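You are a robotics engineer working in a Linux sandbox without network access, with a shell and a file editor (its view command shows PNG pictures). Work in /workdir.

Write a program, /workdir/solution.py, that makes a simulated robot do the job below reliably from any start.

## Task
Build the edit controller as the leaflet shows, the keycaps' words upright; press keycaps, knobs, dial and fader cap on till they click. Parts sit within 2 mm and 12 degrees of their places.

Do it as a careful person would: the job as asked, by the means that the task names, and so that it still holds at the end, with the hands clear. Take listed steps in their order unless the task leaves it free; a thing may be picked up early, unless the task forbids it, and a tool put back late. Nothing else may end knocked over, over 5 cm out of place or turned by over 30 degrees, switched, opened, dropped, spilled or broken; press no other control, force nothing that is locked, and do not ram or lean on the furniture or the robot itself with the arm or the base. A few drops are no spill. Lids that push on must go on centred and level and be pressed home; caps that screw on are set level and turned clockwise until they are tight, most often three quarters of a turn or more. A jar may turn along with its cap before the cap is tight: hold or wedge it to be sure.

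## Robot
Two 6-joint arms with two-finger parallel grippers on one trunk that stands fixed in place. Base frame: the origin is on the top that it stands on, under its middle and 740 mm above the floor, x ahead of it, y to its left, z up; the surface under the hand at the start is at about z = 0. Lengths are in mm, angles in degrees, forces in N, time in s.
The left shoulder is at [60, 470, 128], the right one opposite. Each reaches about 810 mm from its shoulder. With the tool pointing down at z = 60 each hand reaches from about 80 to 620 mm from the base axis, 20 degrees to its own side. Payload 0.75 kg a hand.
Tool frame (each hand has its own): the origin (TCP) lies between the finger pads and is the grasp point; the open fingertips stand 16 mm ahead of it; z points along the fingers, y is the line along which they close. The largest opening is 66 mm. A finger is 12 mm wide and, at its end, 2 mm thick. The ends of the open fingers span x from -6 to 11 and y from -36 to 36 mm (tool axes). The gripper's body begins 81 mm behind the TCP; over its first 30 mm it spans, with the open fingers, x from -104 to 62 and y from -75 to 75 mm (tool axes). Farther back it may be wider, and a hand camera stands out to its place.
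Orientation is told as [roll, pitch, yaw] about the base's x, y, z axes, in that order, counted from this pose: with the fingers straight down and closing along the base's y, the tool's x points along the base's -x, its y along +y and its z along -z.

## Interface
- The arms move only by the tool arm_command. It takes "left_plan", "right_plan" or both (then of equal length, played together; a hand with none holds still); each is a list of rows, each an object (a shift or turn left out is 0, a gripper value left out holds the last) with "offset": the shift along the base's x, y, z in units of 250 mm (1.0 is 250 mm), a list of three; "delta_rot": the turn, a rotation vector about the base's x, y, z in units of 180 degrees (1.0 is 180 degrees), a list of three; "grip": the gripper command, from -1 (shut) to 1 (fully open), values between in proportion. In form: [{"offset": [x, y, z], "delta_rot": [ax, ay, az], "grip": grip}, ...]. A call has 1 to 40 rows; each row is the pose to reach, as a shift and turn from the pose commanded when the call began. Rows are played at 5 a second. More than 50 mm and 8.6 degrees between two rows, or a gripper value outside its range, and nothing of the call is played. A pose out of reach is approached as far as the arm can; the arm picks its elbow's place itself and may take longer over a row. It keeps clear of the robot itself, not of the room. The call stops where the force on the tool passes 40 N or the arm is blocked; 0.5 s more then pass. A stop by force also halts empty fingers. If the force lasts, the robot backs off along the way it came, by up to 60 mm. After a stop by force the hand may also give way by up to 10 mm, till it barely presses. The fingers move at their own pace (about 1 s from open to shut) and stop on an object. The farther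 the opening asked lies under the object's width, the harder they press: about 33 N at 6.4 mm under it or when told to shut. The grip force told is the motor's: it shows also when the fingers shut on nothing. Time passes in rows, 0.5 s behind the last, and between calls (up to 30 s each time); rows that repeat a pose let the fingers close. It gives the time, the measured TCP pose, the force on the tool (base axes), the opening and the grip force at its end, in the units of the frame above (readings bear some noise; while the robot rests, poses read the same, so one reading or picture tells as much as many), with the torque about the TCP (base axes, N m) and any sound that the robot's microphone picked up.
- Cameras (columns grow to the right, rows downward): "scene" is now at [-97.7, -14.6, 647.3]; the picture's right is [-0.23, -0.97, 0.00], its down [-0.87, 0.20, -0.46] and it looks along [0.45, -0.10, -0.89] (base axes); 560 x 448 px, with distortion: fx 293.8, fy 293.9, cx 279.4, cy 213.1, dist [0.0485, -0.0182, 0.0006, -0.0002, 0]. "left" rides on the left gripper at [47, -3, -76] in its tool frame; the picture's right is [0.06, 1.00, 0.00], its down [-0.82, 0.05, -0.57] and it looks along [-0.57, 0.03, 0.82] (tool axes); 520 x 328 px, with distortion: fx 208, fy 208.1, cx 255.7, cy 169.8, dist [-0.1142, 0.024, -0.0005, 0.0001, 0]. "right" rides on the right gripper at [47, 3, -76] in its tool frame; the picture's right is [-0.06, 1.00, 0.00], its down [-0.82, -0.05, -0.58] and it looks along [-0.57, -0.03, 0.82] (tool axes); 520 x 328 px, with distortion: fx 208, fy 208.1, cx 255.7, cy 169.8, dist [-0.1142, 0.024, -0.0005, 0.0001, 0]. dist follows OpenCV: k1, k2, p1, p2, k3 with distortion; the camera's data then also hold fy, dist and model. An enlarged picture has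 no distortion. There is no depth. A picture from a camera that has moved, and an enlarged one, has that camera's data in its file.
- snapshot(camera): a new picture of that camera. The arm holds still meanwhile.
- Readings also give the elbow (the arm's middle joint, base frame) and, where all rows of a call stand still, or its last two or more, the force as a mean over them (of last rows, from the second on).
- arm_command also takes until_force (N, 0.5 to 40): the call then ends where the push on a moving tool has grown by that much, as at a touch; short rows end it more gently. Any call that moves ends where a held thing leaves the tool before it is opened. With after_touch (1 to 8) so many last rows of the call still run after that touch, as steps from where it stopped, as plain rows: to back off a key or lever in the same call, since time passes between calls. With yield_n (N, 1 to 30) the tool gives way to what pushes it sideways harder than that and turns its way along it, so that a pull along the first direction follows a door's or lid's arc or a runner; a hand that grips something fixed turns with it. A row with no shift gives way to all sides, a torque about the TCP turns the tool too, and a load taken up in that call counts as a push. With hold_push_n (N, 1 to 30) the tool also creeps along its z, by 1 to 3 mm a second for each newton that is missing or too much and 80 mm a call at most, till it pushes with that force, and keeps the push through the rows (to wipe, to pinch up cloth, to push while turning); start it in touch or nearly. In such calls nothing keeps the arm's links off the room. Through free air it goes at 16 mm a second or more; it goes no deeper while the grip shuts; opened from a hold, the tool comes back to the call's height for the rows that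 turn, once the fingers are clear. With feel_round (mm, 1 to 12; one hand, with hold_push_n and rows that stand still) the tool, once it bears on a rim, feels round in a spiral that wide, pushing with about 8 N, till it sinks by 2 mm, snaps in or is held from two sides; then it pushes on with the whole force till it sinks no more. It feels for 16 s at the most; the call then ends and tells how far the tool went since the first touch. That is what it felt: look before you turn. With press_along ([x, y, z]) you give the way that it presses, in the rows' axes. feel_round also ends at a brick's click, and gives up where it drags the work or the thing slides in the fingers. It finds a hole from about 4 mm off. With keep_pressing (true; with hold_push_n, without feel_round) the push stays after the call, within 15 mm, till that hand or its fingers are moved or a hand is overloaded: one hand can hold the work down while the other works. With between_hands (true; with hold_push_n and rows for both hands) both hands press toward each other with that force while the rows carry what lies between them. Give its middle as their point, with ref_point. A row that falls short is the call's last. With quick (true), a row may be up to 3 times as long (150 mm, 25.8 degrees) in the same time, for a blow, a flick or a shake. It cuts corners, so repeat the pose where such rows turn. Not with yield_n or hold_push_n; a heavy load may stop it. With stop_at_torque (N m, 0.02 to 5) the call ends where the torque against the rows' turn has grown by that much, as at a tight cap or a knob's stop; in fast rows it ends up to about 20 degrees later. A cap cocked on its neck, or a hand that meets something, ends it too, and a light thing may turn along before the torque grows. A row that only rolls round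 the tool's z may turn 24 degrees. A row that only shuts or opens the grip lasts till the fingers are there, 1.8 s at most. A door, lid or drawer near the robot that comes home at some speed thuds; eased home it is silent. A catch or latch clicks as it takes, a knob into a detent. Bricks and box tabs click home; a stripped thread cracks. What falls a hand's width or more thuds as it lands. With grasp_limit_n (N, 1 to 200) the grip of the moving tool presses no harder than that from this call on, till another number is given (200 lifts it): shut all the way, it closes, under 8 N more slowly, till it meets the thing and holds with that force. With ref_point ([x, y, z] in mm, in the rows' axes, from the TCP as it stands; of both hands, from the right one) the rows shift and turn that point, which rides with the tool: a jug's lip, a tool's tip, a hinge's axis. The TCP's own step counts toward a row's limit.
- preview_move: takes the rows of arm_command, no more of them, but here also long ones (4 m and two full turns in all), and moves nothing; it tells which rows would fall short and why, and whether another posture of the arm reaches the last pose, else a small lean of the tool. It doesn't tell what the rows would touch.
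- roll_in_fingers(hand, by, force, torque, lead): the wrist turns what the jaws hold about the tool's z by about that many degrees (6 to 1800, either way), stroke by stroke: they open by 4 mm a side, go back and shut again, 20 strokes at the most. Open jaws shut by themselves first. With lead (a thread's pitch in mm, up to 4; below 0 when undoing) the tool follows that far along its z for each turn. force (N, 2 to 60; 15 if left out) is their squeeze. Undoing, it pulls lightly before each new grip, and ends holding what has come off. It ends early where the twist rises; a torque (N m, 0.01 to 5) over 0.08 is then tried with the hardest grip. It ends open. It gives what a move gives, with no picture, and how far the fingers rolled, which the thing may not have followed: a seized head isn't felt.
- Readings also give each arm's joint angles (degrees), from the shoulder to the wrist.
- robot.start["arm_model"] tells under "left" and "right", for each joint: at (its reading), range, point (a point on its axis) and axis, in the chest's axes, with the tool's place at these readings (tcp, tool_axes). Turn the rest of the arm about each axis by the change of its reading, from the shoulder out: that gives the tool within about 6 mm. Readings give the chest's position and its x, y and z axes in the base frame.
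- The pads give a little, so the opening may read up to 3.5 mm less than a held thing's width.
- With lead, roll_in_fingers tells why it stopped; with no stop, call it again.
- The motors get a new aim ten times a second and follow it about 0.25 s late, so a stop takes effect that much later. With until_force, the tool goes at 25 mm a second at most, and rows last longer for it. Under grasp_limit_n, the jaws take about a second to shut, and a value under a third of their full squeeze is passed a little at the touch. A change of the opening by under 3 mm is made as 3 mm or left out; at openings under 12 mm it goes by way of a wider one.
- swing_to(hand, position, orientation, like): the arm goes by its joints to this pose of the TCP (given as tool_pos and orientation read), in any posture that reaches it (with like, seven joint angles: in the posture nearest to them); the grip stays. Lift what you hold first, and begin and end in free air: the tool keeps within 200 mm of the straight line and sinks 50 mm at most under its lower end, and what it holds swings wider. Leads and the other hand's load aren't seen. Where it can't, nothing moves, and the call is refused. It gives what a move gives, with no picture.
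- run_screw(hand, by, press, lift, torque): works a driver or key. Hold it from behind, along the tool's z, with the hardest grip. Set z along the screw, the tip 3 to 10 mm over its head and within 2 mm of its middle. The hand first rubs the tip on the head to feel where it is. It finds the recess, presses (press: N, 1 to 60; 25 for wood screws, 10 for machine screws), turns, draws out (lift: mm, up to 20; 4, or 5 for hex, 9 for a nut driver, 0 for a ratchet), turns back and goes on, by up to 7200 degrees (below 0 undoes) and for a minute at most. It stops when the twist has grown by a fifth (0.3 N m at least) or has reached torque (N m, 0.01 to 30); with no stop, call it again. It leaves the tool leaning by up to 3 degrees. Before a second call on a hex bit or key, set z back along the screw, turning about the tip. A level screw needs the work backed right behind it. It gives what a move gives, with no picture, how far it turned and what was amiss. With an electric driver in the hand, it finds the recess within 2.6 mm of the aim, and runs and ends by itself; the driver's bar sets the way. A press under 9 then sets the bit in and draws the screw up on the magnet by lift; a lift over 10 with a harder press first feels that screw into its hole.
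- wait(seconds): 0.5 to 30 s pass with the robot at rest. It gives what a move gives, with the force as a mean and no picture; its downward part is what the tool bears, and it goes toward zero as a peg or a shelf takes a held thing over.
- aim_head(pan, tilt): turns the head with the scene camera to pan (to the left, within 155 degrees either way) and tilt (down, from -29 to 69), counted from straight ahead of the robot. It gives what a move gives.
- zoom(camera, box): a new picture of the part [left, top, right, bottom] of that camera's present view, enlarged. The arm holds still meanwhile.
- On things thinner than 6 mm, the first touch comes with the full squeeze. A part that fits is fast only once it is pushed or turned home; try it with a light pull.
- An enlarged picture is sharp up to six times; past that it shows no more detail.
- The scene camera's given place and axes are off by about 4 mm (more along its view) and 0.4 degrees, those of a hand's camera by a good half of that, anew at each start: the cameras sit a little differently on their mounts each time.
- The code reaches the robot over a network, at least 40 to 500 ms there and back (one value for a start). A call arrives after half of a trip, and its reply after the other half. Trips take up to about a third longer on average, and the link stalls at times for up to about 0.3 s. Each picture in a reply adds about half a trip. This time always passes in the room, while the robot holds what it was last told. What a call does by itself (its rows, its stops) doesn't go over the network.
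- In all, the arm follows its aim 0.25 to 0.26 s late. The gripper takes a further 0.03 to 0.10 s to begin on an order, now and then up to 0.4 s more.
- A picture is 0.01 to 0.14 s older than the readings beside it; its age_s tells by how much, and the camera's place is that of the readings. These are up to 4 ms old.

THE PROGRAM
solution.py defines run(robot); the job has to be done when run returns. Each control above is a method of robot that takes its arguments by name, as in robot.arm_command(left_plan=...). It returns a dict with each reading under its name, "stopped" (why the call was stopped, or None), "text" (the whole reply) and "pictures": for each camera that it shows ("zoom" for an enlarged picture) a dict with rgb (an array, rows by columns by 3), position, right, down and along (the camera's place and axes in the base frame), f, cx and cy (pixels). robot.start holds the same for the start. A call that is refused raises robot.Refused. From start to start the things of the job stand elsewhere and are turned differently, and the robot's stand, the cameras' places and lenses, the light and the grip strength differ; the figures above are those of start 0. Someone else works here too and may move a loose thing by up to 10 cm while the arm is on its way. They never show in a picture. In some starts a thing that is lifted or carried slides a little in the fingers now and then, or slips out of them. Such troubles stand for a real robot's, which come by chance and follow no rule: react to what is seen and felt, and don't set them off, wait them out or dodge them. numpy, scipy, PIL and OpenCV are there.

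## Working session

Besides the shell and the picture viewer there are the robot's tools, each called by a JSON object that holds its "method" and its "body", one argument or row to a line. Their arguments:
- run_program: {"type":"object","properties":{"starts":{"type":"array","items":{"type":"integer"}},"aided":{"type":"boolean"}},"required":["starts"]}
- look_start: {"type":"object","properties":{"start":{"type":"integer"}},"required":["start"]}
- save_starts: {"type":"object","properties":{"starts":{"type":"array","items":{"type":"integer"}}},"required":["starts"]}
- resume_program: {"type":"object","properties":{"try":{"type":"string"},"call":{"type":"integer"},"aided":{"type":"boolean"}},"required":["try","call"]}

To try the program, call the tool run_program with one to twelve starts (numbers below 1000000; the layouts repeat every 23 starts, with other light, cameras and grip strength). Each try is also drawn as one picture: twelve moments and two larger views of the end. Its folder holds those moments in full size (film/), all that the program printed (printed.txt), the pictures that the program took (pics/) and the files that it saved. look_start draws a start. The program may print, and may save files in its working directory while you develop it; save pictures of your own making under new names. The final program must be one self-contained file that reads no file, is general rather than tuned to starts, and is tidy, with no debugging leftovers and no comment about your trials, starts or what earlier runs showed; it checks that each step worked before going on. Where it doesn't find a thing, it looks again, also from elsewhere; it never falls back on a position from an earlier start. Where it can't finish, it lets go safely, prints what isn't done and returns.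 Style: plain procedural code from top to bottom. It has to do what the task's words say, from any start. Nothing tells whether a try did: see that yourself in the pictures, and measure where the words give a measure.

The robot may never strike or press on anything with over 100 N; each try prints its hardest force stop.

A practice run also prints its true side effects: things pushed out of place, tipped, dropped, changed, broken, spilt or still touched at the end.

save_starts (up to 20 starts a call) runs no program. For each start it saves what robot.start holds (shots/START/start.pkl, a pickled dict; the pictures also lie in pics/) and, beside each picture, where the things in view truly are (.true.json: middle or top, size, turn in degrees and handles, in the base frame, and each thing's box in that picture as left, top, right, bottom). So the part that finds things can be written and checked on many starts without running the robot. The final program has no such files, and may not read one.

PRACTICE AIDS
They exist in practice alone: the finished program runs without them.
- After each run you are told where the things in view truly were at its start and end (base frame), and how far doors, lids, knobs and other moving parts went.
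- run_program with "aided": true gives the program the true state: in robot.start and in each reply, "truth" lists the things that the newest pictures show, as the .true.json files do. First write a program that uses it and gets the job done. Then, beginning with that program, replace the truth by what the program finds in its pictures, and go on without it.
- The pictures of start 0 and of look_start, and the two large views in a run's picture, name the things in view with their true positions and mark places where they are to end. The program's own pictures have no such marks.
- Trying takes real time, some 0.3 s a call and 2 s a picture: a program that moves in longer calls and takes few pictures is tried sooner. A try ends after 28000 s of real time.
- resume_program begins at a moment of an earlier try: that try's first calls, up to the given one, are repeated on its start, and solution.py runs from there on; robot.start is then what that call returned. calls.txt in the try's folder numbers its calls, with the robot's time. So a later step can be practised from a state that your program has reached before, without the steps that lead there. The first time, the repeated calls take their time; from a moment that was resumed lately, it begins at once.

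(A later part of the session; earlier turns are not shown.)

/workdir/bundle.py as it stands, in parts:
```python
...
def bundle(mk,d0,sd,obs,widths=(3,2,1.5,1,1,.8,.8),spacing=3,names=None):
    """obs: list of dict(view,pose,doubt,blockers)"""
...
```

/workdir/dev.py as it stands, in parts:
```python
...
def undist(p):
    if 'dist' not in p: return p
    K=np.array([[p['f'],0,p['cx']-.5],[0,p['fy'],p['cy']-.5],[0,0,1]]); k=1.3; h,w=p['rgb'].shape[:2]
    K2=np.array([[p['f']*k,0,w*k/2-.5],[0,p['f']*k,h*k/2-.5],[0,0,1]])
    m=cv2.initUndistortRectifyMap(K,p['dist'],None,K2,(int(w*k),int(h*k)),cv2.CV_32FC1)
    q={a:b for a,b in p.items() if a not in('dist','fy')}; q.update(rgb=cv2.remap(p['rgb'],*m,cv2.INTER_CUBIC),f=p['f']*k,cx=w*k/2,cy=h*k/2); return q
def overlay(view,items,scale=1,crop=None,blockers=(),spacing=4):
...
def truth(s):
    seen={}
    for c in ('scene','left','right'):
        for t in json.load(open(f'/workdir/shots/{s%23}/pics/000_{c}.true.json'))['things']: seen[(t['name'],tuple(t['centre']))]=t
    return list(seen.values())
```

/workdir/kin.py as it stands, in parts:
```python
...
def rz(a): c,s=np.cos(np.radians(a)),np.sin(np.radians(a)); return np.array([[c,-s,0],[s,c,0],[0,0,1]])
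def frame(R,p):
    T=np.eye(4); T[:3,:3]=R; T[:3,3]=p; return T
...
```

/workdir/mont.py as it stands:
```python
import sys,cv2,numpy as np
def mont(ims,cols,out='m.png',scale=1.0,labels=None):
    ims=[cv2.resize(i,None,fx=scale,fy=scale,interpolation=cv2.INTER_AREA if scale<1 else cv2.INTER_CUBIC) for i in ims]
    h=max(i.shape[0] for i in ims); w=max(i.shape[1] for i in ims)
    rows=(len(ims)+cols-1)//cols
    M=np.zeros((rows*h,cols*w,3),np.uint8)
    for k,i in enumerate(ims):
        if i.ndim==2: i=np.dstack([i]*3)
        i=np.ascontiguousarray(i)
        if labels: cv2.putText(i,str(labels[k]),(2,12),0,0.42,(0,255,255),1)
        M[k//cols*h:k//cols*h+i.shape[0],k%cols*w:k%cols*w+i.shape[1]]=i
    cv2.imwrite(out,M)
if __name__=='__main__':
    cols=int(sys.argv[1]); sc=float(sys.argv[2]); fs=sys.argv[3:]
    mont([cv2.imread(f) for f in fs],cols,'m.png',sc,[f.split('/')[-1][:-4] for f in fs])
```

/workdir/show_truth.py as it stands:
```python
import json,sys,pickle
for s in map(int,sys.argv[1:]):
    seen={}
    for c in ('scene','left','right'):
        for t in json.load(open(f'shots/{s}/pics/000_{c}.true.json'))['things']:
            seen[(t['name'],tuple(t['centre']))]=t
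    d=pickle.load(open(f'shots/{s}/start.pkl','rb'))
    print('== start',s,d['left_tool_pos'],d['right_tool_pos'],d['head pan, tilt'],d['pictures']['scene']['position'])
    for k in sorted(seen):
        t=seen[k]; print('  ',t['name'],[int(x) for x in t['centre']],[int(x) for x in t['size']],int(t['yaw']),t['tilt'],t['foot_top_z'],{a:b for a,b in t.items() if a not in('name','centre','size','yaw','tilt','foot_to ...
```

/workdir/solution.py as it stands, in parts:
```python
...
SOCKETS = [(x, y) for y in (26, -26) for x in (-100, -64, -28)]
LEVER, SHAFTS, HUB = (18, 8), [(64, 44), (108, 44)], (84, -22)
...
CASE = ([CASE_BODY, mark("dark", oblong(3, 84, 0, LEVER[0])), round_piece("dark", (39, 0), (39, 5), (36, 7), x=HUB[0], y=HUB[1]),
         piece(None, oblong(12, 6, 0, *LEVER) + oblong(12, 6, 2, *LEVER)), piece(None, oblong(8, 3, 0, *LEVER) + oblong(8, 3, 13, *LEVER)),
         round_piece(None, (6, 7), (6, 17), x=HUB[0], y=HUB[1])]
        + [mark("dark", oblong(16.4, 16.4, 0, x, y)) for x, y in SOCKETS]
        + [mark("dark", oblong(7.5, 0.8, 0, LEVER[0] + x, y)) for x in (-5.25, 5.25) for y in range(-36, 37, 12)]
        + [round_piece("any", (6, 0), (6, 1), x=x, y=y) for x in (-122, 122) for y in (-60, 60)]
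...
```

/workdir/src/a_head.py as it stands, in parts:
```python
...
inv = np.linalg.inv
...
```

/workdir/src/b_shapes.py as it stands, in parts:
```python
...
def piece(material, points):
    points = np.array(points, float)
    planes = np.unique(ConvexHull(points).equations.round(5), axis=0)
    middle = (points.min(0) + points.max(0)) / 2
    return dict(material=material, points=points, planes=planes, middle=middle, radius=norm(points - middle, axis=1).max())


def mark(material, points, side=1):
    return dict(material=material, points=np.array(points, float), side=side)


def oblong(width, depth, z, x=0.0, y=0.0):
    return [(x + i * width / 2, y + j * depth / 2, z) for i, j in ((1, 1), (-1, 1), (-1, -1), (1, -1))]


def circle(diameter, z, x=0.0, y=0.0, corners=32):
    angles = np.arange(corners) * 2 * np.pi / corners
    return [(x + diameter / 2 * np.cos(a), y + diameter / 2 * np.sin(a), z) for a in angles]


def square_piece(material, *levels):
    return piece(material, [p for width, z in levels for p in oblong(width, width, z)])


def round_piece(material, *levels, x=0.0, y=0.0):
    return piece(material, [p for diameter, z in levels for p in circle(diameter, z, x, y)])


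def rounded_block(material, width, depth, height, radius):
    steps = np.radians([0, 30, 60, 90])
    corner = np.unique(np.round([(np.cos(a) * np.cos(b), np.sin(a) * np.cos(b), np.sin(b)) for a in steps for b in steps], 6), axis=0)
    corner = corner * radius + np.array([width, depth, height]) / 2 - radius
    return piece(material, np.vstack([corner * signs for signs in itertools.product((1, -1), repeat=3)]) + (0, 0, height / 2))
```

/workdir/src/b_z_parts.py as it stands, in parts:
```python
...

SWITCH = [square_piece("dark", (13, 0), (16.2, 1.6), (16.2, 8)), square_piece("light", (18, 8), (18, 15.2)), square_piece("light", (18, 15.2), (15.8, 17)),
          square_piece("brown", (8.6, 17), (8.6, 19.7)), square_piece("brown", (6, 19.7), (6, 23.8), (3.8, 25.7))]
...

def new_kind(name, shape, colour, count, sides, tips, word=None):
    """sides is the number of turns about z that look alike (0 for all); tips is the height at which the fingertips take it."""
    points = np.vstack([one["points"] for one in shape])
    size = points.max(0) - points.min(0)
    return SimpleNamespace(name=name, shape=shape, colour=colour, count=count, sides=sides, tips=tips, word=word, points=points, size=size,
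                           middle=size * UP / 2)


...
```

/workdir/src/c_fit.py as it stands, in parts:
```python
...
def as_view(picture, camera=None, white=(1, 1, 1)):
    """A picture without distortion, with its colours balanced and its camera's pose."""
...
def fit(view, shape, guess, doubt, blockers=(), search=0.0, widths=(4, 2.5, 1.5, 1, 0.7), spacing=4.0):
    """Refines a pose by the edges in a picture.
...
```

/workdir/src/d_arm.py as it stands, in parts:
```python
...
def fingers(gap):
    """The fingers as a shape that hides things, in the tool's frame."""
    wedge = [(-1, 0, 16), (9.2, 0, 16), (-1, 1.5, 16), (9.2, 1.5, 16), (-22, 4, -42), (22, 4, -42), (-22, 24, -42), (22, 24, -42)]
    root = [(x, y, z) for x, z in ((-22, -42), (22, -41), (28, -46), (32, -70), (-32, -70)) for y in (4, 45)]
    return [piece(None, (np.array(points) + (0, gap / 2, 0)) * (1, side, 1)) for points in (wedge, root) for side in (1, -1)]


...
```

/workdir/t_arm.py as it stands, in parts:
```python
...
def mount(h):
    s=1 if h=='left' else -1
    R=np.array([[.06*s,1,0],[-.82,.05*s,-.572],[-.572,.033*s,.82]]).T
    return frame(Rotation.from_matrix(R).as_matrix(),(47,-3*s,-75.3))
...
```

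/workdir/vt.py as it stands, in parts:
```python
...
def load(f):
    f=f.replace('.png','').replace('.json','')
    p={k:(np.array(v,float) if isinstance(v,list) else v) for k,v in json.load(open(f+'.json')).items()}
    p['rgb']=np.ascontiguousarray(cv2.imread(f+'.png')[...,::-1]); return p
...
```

View /workdir/start0/pics/000_scene.png

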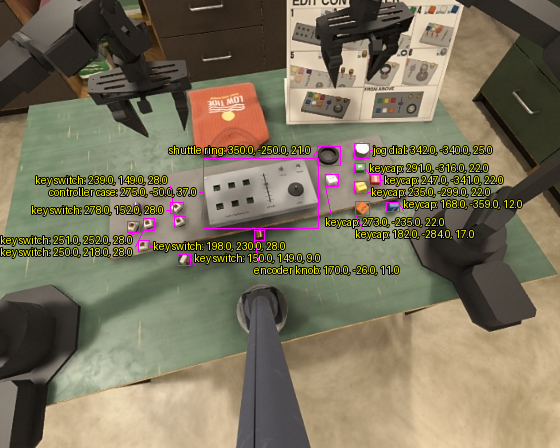

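```bash
cd /workdir && ls data/close0 data/hand1 data/s0 | head -150 | tr '\n' ' ' && python3 show_truth.py 0 && cat runs/011_start1/printed.txt | tail -60
```

```text
data/close0: 000_left.json 000_left.png 000_right.json 000_right.png 000_scene.json 000_scene.png 005_right.json 005_right.png 006_zoom.json 006_zoom.png 009_right.json 009_right.png 010_zoom.json 010_zoom.png 011_zoom.json 011_zoom.png 012_zoom.json 012_zoom.png 013_zoom.json 013_zoom.png 017_right.json 017_right.png 018_zoom.json 018_zoom.png 019_zoom.json 019_zoom.png 020_zoom.json 020_zoom.png 023_right.json 023_right.png 024_zoom.json 024_zoom.png 028_right.json 028_right.png 029_zoom.json 029_zoom.png 030_zoom.json 030_zoom.png 031_zoom.json 031_zoom.png 034_right.json 034_right.png 035_zoom.json 035_zoom.png 036_zoom.json 036_zoom.png 037_zoom.json 037_zoom.png 041_right.json 041_right.png 042_zoom.json 042_zoom.png 043_zoom.json 043_zoom.png 048_left.json 048_left.png 049_zoom.json 049_zoom.png 052_left.json 052_left.png 053_zoom.json 053_zoom.png 057_left.json 057_left.png 058_zoom.json 058_zoom.png 061_left.json 061_left.png 062_zoom.json 062_zoom.png 063_zoom.json 063_zoom.png 065_zoom.json 065_zoom.png 068_left.json 068_left.png 069_zoom.json 069_zoom.png 070_zoom.json 070_zoom.png 071_zoom.json 071_zoom.png log.pkl  data/hand1: 005_zoom.json 005_zoom.png 007_zoom.json 007_zoom.png 010_zoom.json 010_zoom.png 012_zoom.json 012_zoom.png 015_zoom.json 015_zoom.png 017_zoom.json 017_zoom.png 020_zoom.json 020_zoom.png 022_zoom.json 022_zoom.png 030_zoom.json 030_zoom.png 031_zoom.json 031_zoom.png 049_zoom.json 049_zoom.png 050_zoom.json 050_zoom.png 054_zoom.json 054_zoom.png 057_zoom.json 057_zoom.png 065_zoom.json 065_zoom.png 066_zoom.json 066_zoom.png 078_zoom.json 078_zoom.png 079_zoom.json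 079_zoom.png 083_zoom.json 083_zoom.png 086_zoom.json 086_zoom.png 096_zoom.json 096_zoom.png 097_zoom.json 097_zoom.png 110_zoom.json 110_zoom.png 111_zoom.json 111_zoom.png 115_zoom.json 115_zoom.png 118_zoom.json 118_zoom.png 125_zoom.json 125_zoom.png 126_zoom.json 126_zoom.png 146_zoom.json 146_zoom.png 147_zoom.json 147_zoom.png 151_zoom.json 151_zoom.png  data/s0: == start 0 [335.1, 110.2, 233.1] [334.9, -250.6, 275.6] [-13.2, 62.8] [-97.7 -14.6 647.3]
   controller case [275, -50, 37] [260, 136, 43] -90 0 [15.0, 58.0] 
   encoder knob [170, -26, 11] [21, 21, 17] -92 90 [-3.0, 24.0] 
   jog dial [342, -340, 25] [36, 36, 20] -90 0 [15.0, 35.0] 
   key switch [150, 149, 9] [18, 18, 26] 146 90 [0.0, 18.0] 
   key switch [198, 230, 28] [18, 18, 26] 87 0 [15.0, 41.0] 
   key switch [239, 149, 28] [18, 18, 26] -160 0 [15.0, 41.0] 
   key switch [250, 218, 28] [18, 18, 26] -79 0 [15.0, 41.0] 
   key switch [251, 252, 28] [18, 18, 26] -30 0 [15.0, 41.0] 
   key switch [278, 152, 28] [18, 18, 26] 41 0 [15.0, 41.0] 
   keycap [168, -359, 12] [24, 24, 14] -14 90 [0.0, 24.0] 
   keycap [182, -284, 17] [24, 24, 14] 122 43 [0.0, 33.0] 
   keycap [235, -299, 22] [24, 24, 14] 94 0 [15.0, 29.0] 
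   keycap [247, -341, 22] [24, 24, 14] -18 0 [15.0, 29.0] 
   keycap [273, -235, 22] [24, 24, 14] -82 0 [15.0, 29.0] 
   keycap [291, -316, 22] [24, 24, 14] -100 0 [15.0, 29.0] 
   shuttle ring [350, -250, 21] [58, 58, 12] -90 0 [15.0, 27.0] 
push 4 50.3 [ 0.74  0.4   9.71  0.25 -0.24 -0.04] F [ 0.4 -0.8  2.1] gap 16.8 33.0 
push 8 51.6 [ 0.62  0.53  5.89  0.36 -0.04 -0.06] F [ 0.2 -1.7  1.5] gap 16.8 32.4 
push 12 52.8 [ 0.55  0.8   4.4   0.35 -0.13 -0.08] F [ 2.1 -4.1 14.2] gap 16.8 33.4 
push 16 54.0 [ 0.55  0.9   4.4   0.35 -0.13 -0.09] F [ 0.1 -2.2 16.6] gap 16.8 32.9 
push 20 55.4 [ 0.37  1.49  3.58  0.14 -0.22 -0.02] F [ 2.8 -3.8 19. ] gap 16.8 32.6 
push 25 56.7 [ 0.55  1.78  3.27 -0.07 -0.4  -0.05] F [ 1.4 -3.6 27.4] gap 16.8 32.8 
push 30 57.9 [ 0.65  1.87  2.15 -0.28 -0.49  0.01] F [ 3.  -5.2 28.8] gap 17.1 32.5 
relax 58.9 [ 0.25  1.63  2.13 -0.37 -0.48 -0.09] F [ 0.1  0.7 -2.3] gap 16.8 32.8 
in hand 0.58 [-0.29 -1.97 -1.83 -3.62  0.53 -0.11] centre in tool [ 5.13  0.11 16.8 ] sd [0.12 0.04 0.14 0.19 0.34 0.21]
case 0.91 [ 0.49  0.63  1.18 -0.21 -0.46  0.08] sd [0.03 0.06 0.09 0.1  0.06 0.03]
after 58.9 [-0.03 -0.35  0.31 -3.99  0.05 -0.22] F [ 0.1  0.7 -2.3] gap 16.8 32.8 
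--- switch 1
seen 0.85 [ 0.29 -1.93  1.09  0.25  0.09 -0.42]
grasp err [-0.39  0.03 -0.74  0.12 -0.23 -0.02]
shut 72.5  F [ 1.5 -2.5  1. ] gap 16.8 32.7 
in hand 0.44 [ 1.16 -0.51  6.25 -1.71  3.78  0.48] centre in tool [ 6.25  0.21 11.5 ] sd [0.05 0.11 0.14 0.32 0.17 0.22]
case 0.95 [ 0.37 -0.36  1.86 -0.68 -0.03  0.23] sd [0.05 0.07 0.07 0.1  0.05 0.05]
above 79.0 [ 1.69 -0.33  9.87 -0.08 -0.48 -0.21] F [-4.2  7.2 -0.5] gap 16.8 33.0 
settled False 85.2 [ 1.29 -0.98 11.05 -0.09 -0.46  0.21] F [-1.8  7.9  1.9] gap 16.8 32.5 
feel 102.8 [ 1.59 -0.94  6.61 -0.26  2.25  0.52] F [-5.1  4.  12.2] gap 16.8 32.6 ['the left tool went since the first touch: [-0.1, 1.2, -2.0]']
relax 103.9 [ 1.59 -0.94  6.61 -0.26  2.25  0.52] F [-4.6  4.2 11.6] gap 16.8 32.9 
in hand 0.52 [-2.29  0.51 -6.78  0.9   2.03 -0.24] centre in tool [ 3.9   0.09 18.16] sd [0.05 0.11 0.14 0.32 0.23 0.22]
case 0.96 [ 0.48 -0.45  1.33 -0.69  0.17  0.3 ] sd [0.05 0.07 0.09 0.08 0.07 0.05]
after 103.9 [-0.96 -0.49 -0.08  0.62  4.29  0.25] F [-4.6  4.2 11.6] gap 16.8 32.9 
--- switch 2
seen 0.82 [ 0.34  1.4   1.17  0.44 -0.3  -0.11]
grasp err [ 1.08  9.13  4.84  1.1   2.35 -1.34]
shut 119.6  F [ 0.  -0.6 -0.7] gap 16.8 32.7 
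in hand 0.42 [ 0.79  2.59 -1.7  -3.8  -1.01  0.37] centre in tool [ 1.87 -5.56 14.08] sd [0.06 0.1  0.17 0.32 0.24 0.25]
case 0.96 [-0.31  0.19  1.94  0.73  0.18  0.09] sd [0.05 0.05 0.06 0.09 0.05 0.03]
above 126.0 [-2.95  9.79  7.11  0.31  0.    1.27] F [ 3.5 -5.9  8.7] gap 16.8 33.0 
settled False 132.4 [-0.7   1.3   7.17  0.02  0.8   0.25] F [-5.2  7.   2.9] gap 16.8 32.6 
hold6 135.3 [-0.47  1.62  7.07  0.12  0.79  0.45] F [-1.9  0.7  9.4] gap 16.8 32.5 
hold25 138.2 [ 0.88  2.44  6.32  0.7  -0.62  0.27] F [-3.8  4.7 25.6] gap 16.8 33.0 
relax 139.3 [ 1.48  2.76  6.31  0.8  -0.82  0.25] F [-3.4  4.9 24.7] gap 16.8 33.1 
in hand 0.37 [-3.54 -1.55  4.71 -3.45  5.75 -1.6 ] centre in tool [ 4.69 -6.26  9.56] sd [0.06 0.09 0.14 0.29 0.21 0.25]
case 0.95 [-0.2   0.5   0.96  0.56  0.03  0.12] sd [0.05 0.05 0.06 0.09 0.05 0.04]
after 139.3 [-2.12  1.13 10.95 -2.66  4.94 -1.34] F [-3.4  4.9 24.7] gap 16.8 33.1 
--- switch 3
seen 0.78 [ 0.33  1.01  1.09  0.06 -0.14 -0.45]
grasp err [-0.06  0.94 -0.69 -0.14  0.02  0.04]
shut 152.6  F [ 0.9 -2.4  0.1] gap 16.8 32.5 ['stops so far: 1, the hardest at 40 N']
in hand 0.63 [ 0.46  1.21 -0.74  0.53 -0.86  0.48] centre in tool [ 3.74  0.13 18.44] sd [0.05 0.08 0.14 0.23 0.16 0.21]
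case 0.91 [ 0.61  0.39  0.89 -0.25 -0.4   0.14] sd [0.05 0.05 0.09 0.11 0.08 0.05]
above 158.3 [-0.52 -2.68 12.21 -0.41 -0.32  0.16] F [ 1.4 -3.1  0.7] gap 16.8 32.9 ['stops so far: 1, the hardest at 40 N']
settled False 164.4 [-0.01  1.05 10.71  0.21 -0.14  0.14] F [ 0.3 -0.3 -0.3] gap 16.8 33.6 ['stops so far: 1, the hardest at 40 N']
push 4 165.7 [ 0.43  1.33 10.22  0.21 -0.24  0.13] F [-0.1  0.  -0.1] gap 16.8 32.8 ['stops so far: 1, the hardest at 40 N']
push 4 166.9 [ 0.14  2.02  8.73  0.4  -0.24  0.11] F [ 2.5 -2.5  0.7] gap 16.8 33.2 ['stops so far: 1, the hardest at 40 N']
push 4 168.2 [-0.25  3.6   8.33  0.71 -0.15  0.01] F [-1.2  3.   0. ] gap 16.8 32.1 ['stops so far: 1, the hardest at 40 N']
push 8 169.4 [ 0.04  4.58  8.16  0.91 -0.25 -0.  ] F [-0.4 -0.7  6. ] gap 16.8 33.3 ['stops so far: 1, the hardest at 40 N']
push 12 170.6 [ 0.06  4.63  8.09  0.69 -0.54 -0.11] F [ 2.9 -4.3 11.8] gap 16.8 33.4 ['stops so far: 1, the hardest at 40 N']
push 16 171.8 [ 0.12  4.72  8.1   0.69 -0.64 -0.22] F [ 1.8 -3.6 16. ] gap 16.8 32.7 ['stops so far: 1, the hardest at 40 N']
push 20 173.0 [ 0.21  4.78  7.93  0.68 -0.84 -0.22] F [ 2.2 -3.  20.9] gap 16.8 33.3 ['stops so far: 1, the hardest at 40 N']
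push 25 174.4 [ 0.47  4.61  7.84  0.37 -1.02 -0.33] F [ 3.  -6.3 23.3] gap 16.8 32.9 ['stops so far: 1, the hardest at 40 N']
push 30 175.6 [ 0.34  4.51  7.16  0.26 -1.21 -0.35] F [ 3.9 -7.7 28.9] gap 17.1 33.0 ['stops so far: 1, the hardest at 40 N']
relax 176.7 [ 0.17  4.15  7.17  0.15 -1.31 -0.45] F [ 1.5 -4.7  2.5] gap 16.9 33.8 ['stops so far: 1, the hardest at 40 N']
in hand 0.64 [-0.24  0.46  1.11  2.35  0.83 -0.53] centre in tool [ 3.85  0.17 17.35] sd [0.05 0.08 0.12 0.23 0.16 0.21]
case 0.87 [ 0.04  0.46  0.49 -0.15 -0.31  0.24] sd [0.06 0.1  0.2  0.11 0.15 0.07]
after 176.7 [-0.08  4.61  8.28  2.51 -0.49 -0.96] F [ 1.5 -4.7  2.5] gap 16.9 33.8 ['stops so far: 1, the hardest at 40 N']
263.40610337257385
```

```bash
cd /workdir && python3 mont.py 3 1.0 data/hand1/{005,030,031,049,050,054}_zoom.png data/close0/{011,029,030}_zoom.png
```

```text
(no output)
```

View /workdir/m.png

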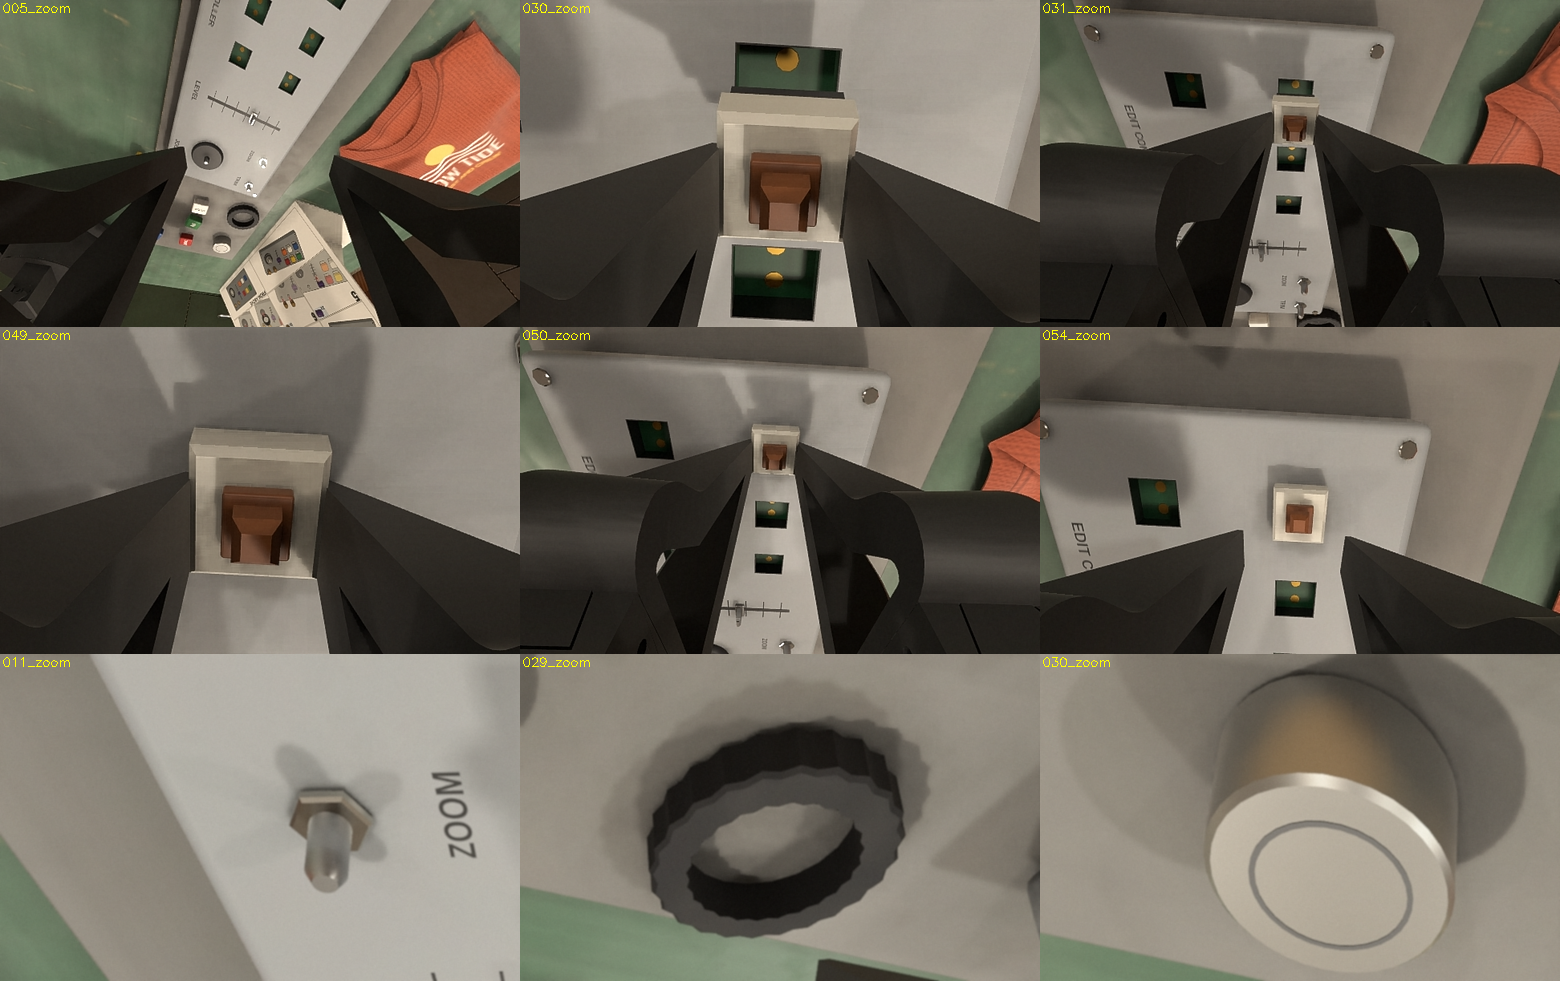

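```bash
cd /workdir && python3 mont.py 4 0.85 data/close0/{010,012,013,018,019,020,024,031,035,036,037,042,043,058,063,065}_zoom.png
```

```text
(no output)
```

View /workdir/m.png

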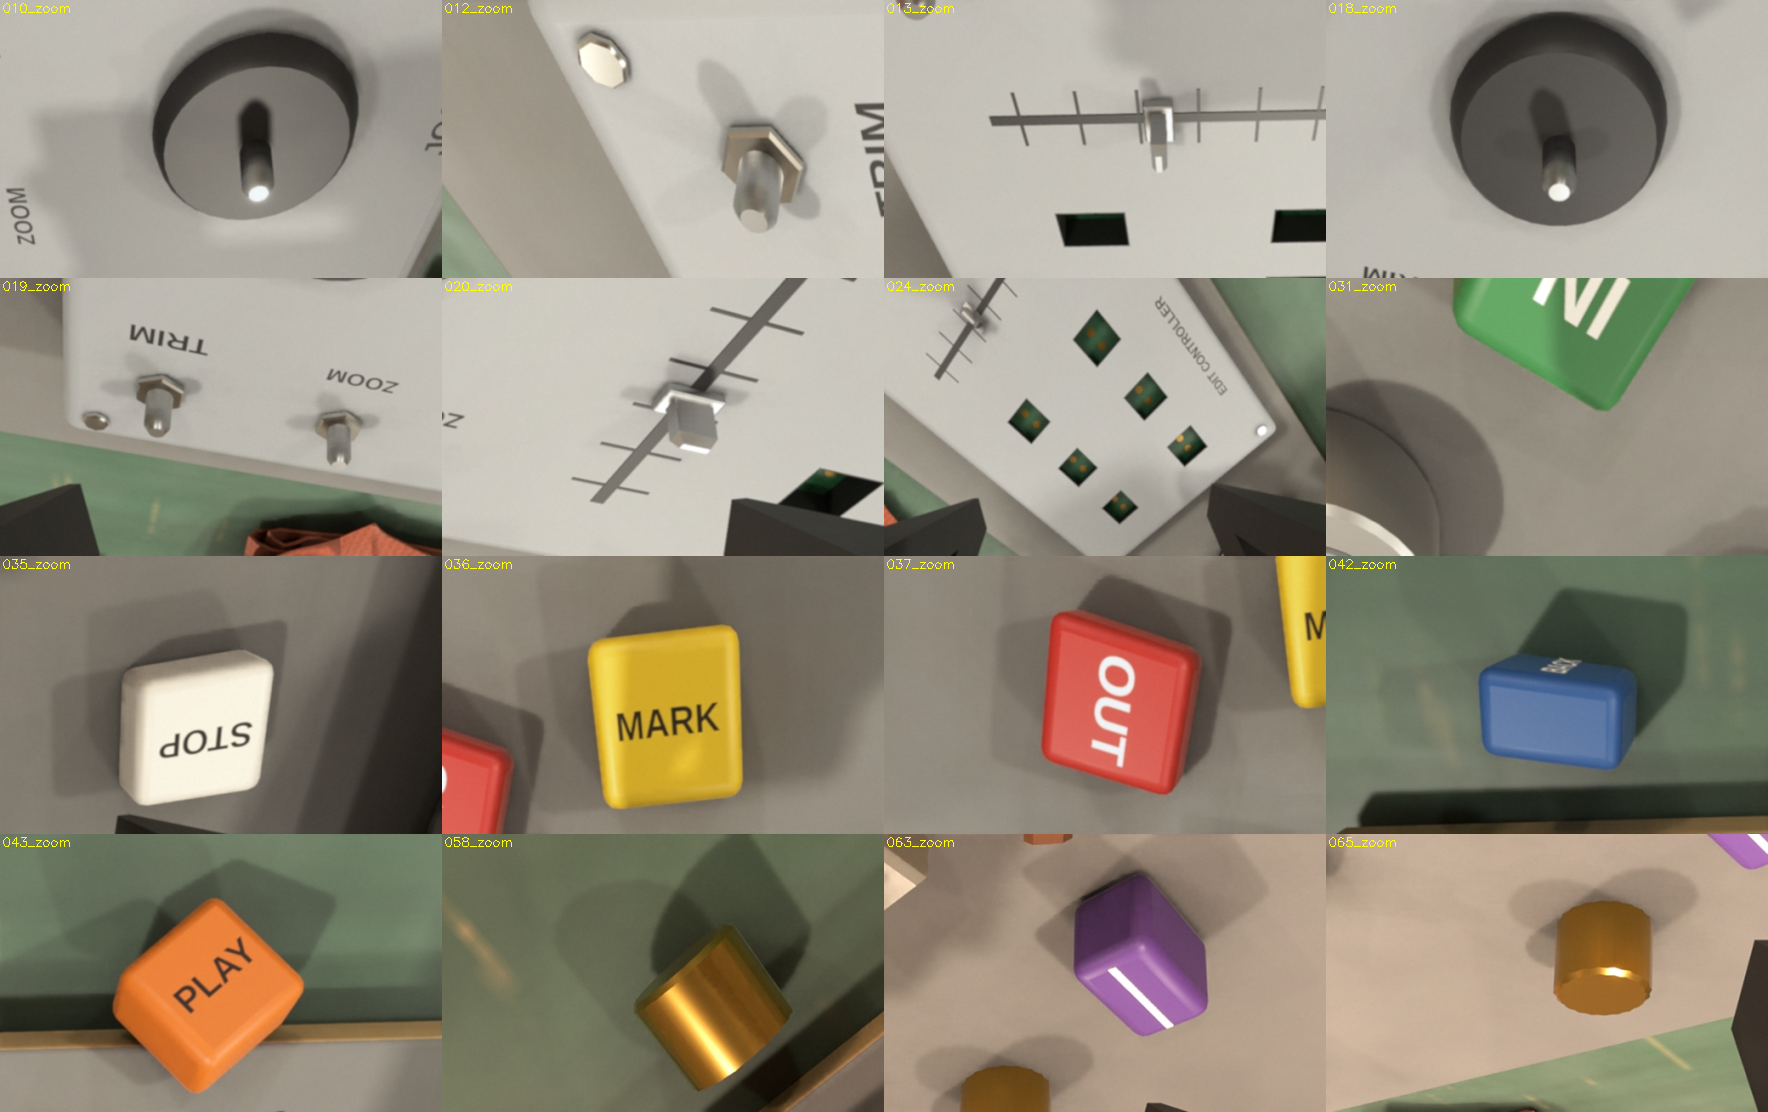

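```bash
cd /workdir && python3 - <<'E'
import re
s=open('src/b_z_parts.py').read()
a=s.index('SWITCH = ['); b=s.index('def new_kind')
s=s[:a]+'''SWITCH = [square_piece("dark", (13.7, 0), (16, 1.8), (16, 8)), square_piece("light", (18, 8), (18, 15.5)), square_piece("light", (18, 15.5), (15.3, 17)),
          square_piece("brown", (9, 17), (9, 18.6)), square_piece("brown", (6, 18.6), (6, 24)), square_piece("brown", (6, 24), (3.5, 26))]
FADER = [rounded_block("purple", 24, 14, 16, 2.5), mark("light", oblong(20.3, 1.5, 16))]
KNOB = [round_piece("gold", (20.5, 0), (20.5, 16.2), (18.9, 17)), mark("any", circle(18.9, 17))]
RING = [round_piece("dark", (57.6, 0), (57.6, 10.6), (55.4, 11.6)), mark("any", circle(40, 11.6)), mark("any", circle(40, 0), -1)]
DIAL = [round_piece("any", (36, 0), (36, 19), (34.3, 20)), mark("any", circle(34.3, 20)), mark("dark", circle(24, 20)),
        mark("light", circle(21.8, 20))]


'''+s[b:]
open('src/b_z_parts.py','w').write(s)
E
cat t_case.py t_arm.py vt.py; ls data/s0 | head -80 | tr '\n' ' '
```

```text
from dev import *
import kin
out={}; ims=[]
for s in (0,3,7,8,10,14,15,16,18,21):
    v=as_view(stitch(s)); t=[t for t in truth(s) if t['name']=='controller case'][0]
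    G=frame(rz(t['yaw']),np.array(t['centre'])+[0,0,4.5]); G=frame(ry(-t['tilt'])@G[:3,:3],G[:3,3])
    T,sc,_=fit(v,CASE,G,[8,8,8,3,3,2],search=14,widths=(8,5,3,2,1.5,1,.7,.7))
    print(s,round(sc,2),T[:3,3]-G[:3,3],untwist(inv(G)@T)[3:],end=' | ')
    if s in(0,15): ims.append(overlay(v,[(CASE,T)],.9,700))
    log=pickle.load(open(f'data/s{s}/log.pkl','rb')); qs=[(log[i-1][1],r) for i,(n,tag,r) in enumerate(log) if tag=='wait']
    rows=[]
    for f,(tag,r) in zip(sorted(glob.glob(f'data/s{s}/0[1-9]*_left.png')+glob.glob(f'data/s{s}/0[1-9]*_right.png')+glob.glob(f'data/s{s}/1*_right.png')),qs):
        h=tag[1]; assert h in f
        w=as_view(undist(load(f))); tool=kin.readpose(r,h)
        fing=[piece(None,[(x,sg*y,z) for x,y,z in [(-8,31,17),(4,31,17),(-8,37,17),(4,37,17),(35,31,-60),(-25,31,-60),(35,75,-60),(-25,75,-60),(32,60,-35)]]) for sg in(1,-1)]
        best=max((fit(w,CASE,T@frame(rz(a)),[10,10,10,3,3,3],[(fing,tool)],search=28,widths=(8,5,3,2,1.5,1,.7,.7),spacing=2.5) for a in(-4,0,4)),key=lambda r:r[1])
        cam=T@inv(best[0])@w['camera']
        rows.append(dict(h=h,cmd=tag[2],tool=tool,q=kin.ik(h,tool),cam=cam,given=w['camera'],score=best[1],cov=best[2],F=r[h+'_contact_force'],case=T))
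        if s==0 and len(rows) in(1,2,14,15): ims.append(overlay(w,[(CASE,best[0])],.93,blockers=[(fing,tool)]))
    out[s]=rows; print(np.array([r['score'] for r in rows]).round(1))
pickle.dump(out,open('data/armcal.pkl','wb')); mont(ims,3)
from dev import *
import kin
D=pickle.load(open('data/armcal.pkl','rb'))
def grav(h,q):
    T,pts,ax=kin.chain(h,q)
    ms=[(0.8,(pts[1]+pts[2])/2*.4+.6*pts[2],2),(0.7,(pts[2]+pts[3])/2,3),(0.3,pts[3]+T[:3,2]*40,5),(0.65,apply(T,[-15,0,-100]),6)]
    return np.array([sum(m*9.81e-3*np.cross(p-pts[j],[0,0,-1])@ax[j] for m,p,k in ms if j<k) for j in range(6)])
def mount(h):
    s=1 if h=='left' else -1
    R=np.array([[.06*s,1,0],[-.82,.05*s,-.572],[-.572,.033*s,.82]]).T
    return frame(Rotation.from_matrix(R).as_matrix(),(47,-3*s,-75.3))
if __name__=='__main__':
  for s,rows in list(D.items())[:4]:
    for h in('left','right'):
        rr=[r for r in rows if r['h']==h and r['score']>.75]
        e=np.array([untwist(inv(r['tool'])@r['cam']@inv(mount(h))) for r in rr])
        print(s,h,'tool err mean',e.mean(0),'sd',e.std(0))
  A=[]
  for s,rows in D.items():
    for h in('left','right'):
        al=[r for r in rows if r['h']==h]
        for i,r in enumerate(al):
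            r['g']=grav(h,r['q']); r['dir']=np.sign(r['cmd']-al[i-1]['cmd']) if i else np.sign(r['cmd']-[0,-25,110,0,95,0]); 
            if i: A.append(np.r_[r['cmd']-r['q'],r['cmd']-al[i-1]['cmd'],r['g'],s])
  A=np.array(A)
  for j in range(6):
    ok=np.abs(A[:,6+j])>4; X=np.c_[np.ones(len(A)),np.sign(A[:,6+j]),A[:,12+j],np.sign(A[:,6+j])*np.abs(A[:,12+j])][ok]
    c=np.linalg.lstsq(X,A[ok,j],rcond=None)[0]; print('lag joint',j,'const,dir,grav,dir*|grav|',c.round(3),'res',(A[ok,j]-X@c).std().round(2),'grav range',A[:,12+j].min().round(2),A[:,12+j].max().round(2))
  for use in ('off','off+g','off+g+dir','off+g+sg'):
    R=[];P=[]
    for s,rows in D.items():
      for h in('left','right'):
        rr=[r for r in rows if r['h']==h and r['score']>.75]
        sd=np.r_[[2,2,2,2,2,3],[2,2,2,.4,.4,.4],[6,6,6,.3,.3,.3],np.array([0,.3,.3,1,1,1])*('g' in use)+1e-6,np.ones(6)*.5*('dir' in use or 'sg' in use)+1e-6]
        def res(x,raw=False):
            x=x*sd; o=[]
            for r in rr:
                cam=twist(x[12:18])@kin.fk(h,r['q']+x[:6]+x[18:24]*r['g']+x[24:30]*(r['dir'] if 'dir' in use else np.tanh(r['g']*30)))@mount(h)@twist(x[6:12])
                e=untwist(inv(r['case'])@r['cam']@inv(cam)@r['case'])
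                o.append(untwist(inv(cam@inv(mount(h)))@r['cam']@inv(mount(h))) if raw else np.linalg.solve(np.linalg.cholesky(r['cov']*9+np.diag([.3,.3,.3,.1,.1,.1])**2),e))
            return np.array(o) if raw else np.r_[np.concatenate(o),x/sd]
        x=least_squares(res,np.zeros(30),max_nfev=4).x; R.append(res(x,True)); P.append(x*sd)
    print(use,'rms',np.vstack(R).std(0),'median abs',np.median(np.abs(np.vstack(R)),0)); P=np.array(P)
    if use!='off': print(' mean',P.mean(0),'\n sd  ',P.std(0))
import json,cv2,numpy as np
from mont import mont
def load(f):
    f=f.replace('.png','').replace('.json','')
    p={k:(np.array(v,float) if isinstance(v,list) else v) for k,v in json.load(open(f+'.json')).items()}
    p['rgb']=np.ascontiguousarray(cv2.imread(f+'.png')[...,::-1]); return p
def proj(p,X):
    d=np.asarray(X,float)-p['position']; z=d@p['along']; x=d@p['right']/z; y=d@p['down']/z
    if 'dist' in p:
        k1,k2,p1,p2,k3=p['dist']; r=x*x+y*y; s=1+k1*r+k2*r*r
        x,y=x*s+2*p1*x*y+p2*(r+2*x*x),y*s+p1*(r+2*y*y)+2*p2*x*y
    return np.stack([p['cx']+p['f']*x,p['cy']+p.get('fy',p['f'])*y],-1)
import glob
def stitch(s,F=1600.):
    ps=[load(f) for f in sorted(glob.glob(f'data/s{s}/*_zoom.png'))]
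    lo=np.min([[-p['cx']/p['f'],-p['cy']/p['f']] for p in ps],0); hi=np.max([[(p['rgb'].shape[1]-p['cx'])/p['f'],(p['rgb'].shape[0]-p['cy'])/p['f']] for p in ps],0)
    size=tuple(((hi-lo)*F).astype(int)); acc=0; wt=1e-6
    for p in ps:
        k=F/p['f']; M=np.array([[k,0,-lo[0]*F-k*p['cx']],[0,k,-lo[1]*F-k*p['cy']]])
        w=np.zeros(p['rgb'].shape[:2],np.float32); w[2:-2,2:-2]=1
        w=cv2.warpAffine(w,M,size)[...,None]; acc=acc+w*cv2.warpAffine(p['rgb'],M,size,flags=cv2.INTER_CUBIC); wt=wt+w
    return dict(ps[0],f=F,cx=-lo[0]*F,cy=-lo[1]*F,rgb=(acc/wt).round().astype(np.uint8))
000_left.json 000_left.png 000_right.json 000_right.png 000_scene.json 000_scene.png 004_scene.json 004_scene.png 005_zoom.json 005_zoom.png 006_zoom.json 006_zoom.png 007_zoom.json 007_zoom.png 008_zoom.json 008_zoom.png 009_zoom.json 009_zoom.png 010_zoom.json 010_zoom.png 011_zoom.json 011_zoom.png 012_zoom.json 012_zoom.png 017_left.json 017_left.png 021_left.json 021_left.png 024_left.json 024_left.png 028_left.json 028_left.png 032_left.json 032_left.png 036_left.json 036_left.png 039_left.json 039_left.png 043_left.json 043_left.png 046_left.json 046_left.png 050_left.json 050_left.png 054_left.json 054_left.png 057_left.json 057_left.png 065_right.json 065_right.png 068_right.json 068_right.png 072_right.json 072_right.png 075_right.json 075_right.png 079_right.json 079_right.png 082_right.json 082_right.png 086_right.json 086_right.png 089_right.json 089_right.png 093_right.json 093_right.png 096_right.json 096_right.png 100_right.json 100_right.png 104_right.json 104_right.png log.pkl 
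```

```bash
cd /workdir && cat > t_casedim.py <<'E'
from bundle import *
import kin
D=pickle.load(open('data/armcal.pkl','rb'))
def hexa(d,z,x,y,a): return [(x+d/2*np.cos(t),y+d/2*np.sin(t),z) for t in np.radians(np.arange(6)*60+a)]
def mk(d):
    W,Dp,r,hd,hh,hc,hx,hy,sk,sl,sw,tk,sx,sy,sd,sh,hs,ss,lw,lt,lh,ly,H=d
    body=rounded_block('any',W,Dp,H,r); body=piece('any',body['points']-(0,0,H))
    return ([body,mark('dark',oblong(sw,sl,0,18)),round_piece('dark',(hd,0),(hd,hh-hc),(hd-2*hc,hh),x=hx,y=hy),mark('any',circle(hd-2*hc,hh,hx,hy)),
     piece('any',oblong(lw,lt,2,18,ly)+oblong(lw,lt,lh-1.2,18,ly)+oblong(lw-2.4,lt-2.4,lh,18,ly)),piece('any',oblong(12,6,0,18,ly)+oblong(12,6,2,18,ly)),
     round_piece('any',(6,hh),(6,hs-1.3),(3.5,hs),x=hx,y=hy),mark('light',circle(3.5,hs,hx,hy))]
     +[mark('dark',oblong(sk,sk,0,x,y)) for x,y in SOCKETS]+[mark('dark',oblong(7.5,.8,0,18+x,k*tk)) for x in(-5.25,5.25) for k in range(-3,4)]
     +[round_piece('any',(sd,0),(sd,sh),x=i*sx,y=j*sy) for i in(-1,1) for j in(-1,1)]+[round_piece('any',(6,2),(6,ss-1.3),(3.5,ss),x=x,y=y) for x,y in SHAFTS]+[piece(None,circle(12,0,x,y)+circle(12,2,x,y)) for x,y in SHAFTS])
d=[260,136,3,39,7,1.5,84,-22,16.4,84,3,12,122,60,6,1,17,14,8,4,13,8,24]
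names='W Dp r hd hh hc hx hy sk sl sw tk sx sy sd sh hs ss lw lt lh ly H'
obs=[]
for s in (0,3,7,8,10,16):
    fs=sorted(glob.glob(f'data/s{s}/0[1-9]*_left.png')+glob.glob(f'data/s{s}/0[1-9]*_right.png')+glob.glob(f'data/s{s}/1*_right.png'))
    for f,r in zip(fs,D[s]):
        if r['score']>.8:
            obs.append(dict(view=as_view(undist(load(f)),r['cam']),pose=r['case'],doubt=[5,5,5,2,2,2],blockers=[(fingers(66),r['cam']@inv(r['given'])@r['tool'])],w=.3))
obs=obs[::2]; print(len(obs))
C=frame(rz(-90),(275,-50,42)); near=[]
for full,zs in (('005',['006']),('009',['010','011','012','013']),('017',['018','019','020']),('023',['024'])):
    w=as_view(undist(load(f'data/close0/{full}_right')))
    from t_arm import mount
    bl=[(fingers(66),w['camera']@inv(mount('right')))]
    T,sc,cov=max((fit(w,CASE,C@frame(rz(a)),[10,10,10,3,3,3],bl,28,(8,5,3,2,1.5,1,.7,.7),2.5) for a in(-4,0,4)),key=lambda r:r[1]); print(full,sc)
    tiles=[load(f'data/close0/{z}_zoom') for z in zs]
    for z in tiles: near.append(dict(view=as_view(z),pose=T,doubt=cov*4+np.diag([.1,.1,.1,.02,.02,.02])**2,blockers=bl))
for n in ('005','007','010','012','015','017','020','022','031','050','054','057','066','079','086','097'):
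    w=as_view(load(f'data/hand1/{n}_zoom')); t=[t for t in truth(1) if t['name']=='controller case'][0]; C=frame(rz(t['yaw']),(*t['centre'][:2],42))
    bl=[(fingers(66 if n<'030' else 17),w['camera']@inv(mount('left')))]
    T,sc,cov=max((fit(w,CASE,C@frame(rz(a)),[10,10,10,3,3,3],bl,20,(8,5,3,2,1.5,1,.7,.7),3) for a in(-4,0,4)),key=lambda r:r[1]); print(n,round(sc,2),end=' ')
    if sc>.8: obs.append(dict(view=w,pose=T,doubt=[5,5,5,2,2,2],blockers=bl))
d=bundle(mk,d,[1,1,1,2,2,1,.5,.5,.5,3,1,.5,1,1,1,1,3,3,2,1,3,1,2],obs+near,widths=(6,4,3,2,1.5,1,1,.8,.8),names=names)
mont([overlay(o['view'],[(mk(d),o['pose'])],1,None,o['blockers'],spacing=6) for o in near],3)
E
python3 t_casedim.py
```

```text
60
005 0.7847742893048998
009 0.7743810791457119
017 0.7467716716563183
023 0.8855383253945229
005 0.94 007 0.92 010 0.92 012 0.87 015 0.89 017 0.9 020 0.91 022 0.76 031 0.87 050 0.84 054 0.81 057 0.0 066 0.81 079 0.5 086 0.0 097 0.79 W=259.92(0.05) Dp=135.70(0.04) r=3.87(0.05) hd=38.42(0.03) hh=5.52(0.03) hc=1.80(0.02) hx=85.24(0.03) hy=-22.03(0.02) sk=16.22(0.01) sl=84.24(0.11) sw=3.18(0.01) tk=12.02(0.00) sx=122.11(0.03) sy=60.01(0.02) sd=5.17(0.03) sh=1.42(0.06) hs=15.53(0.04) ss=11.78(0.03) lw=7.96(0.06) lt=3.07(0.04) lh=10.65(0.06) ly=8.03(0.02) H=24.34(0.25) | scores [0.69 0.86 0.88 0.9  0.95] 80
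```

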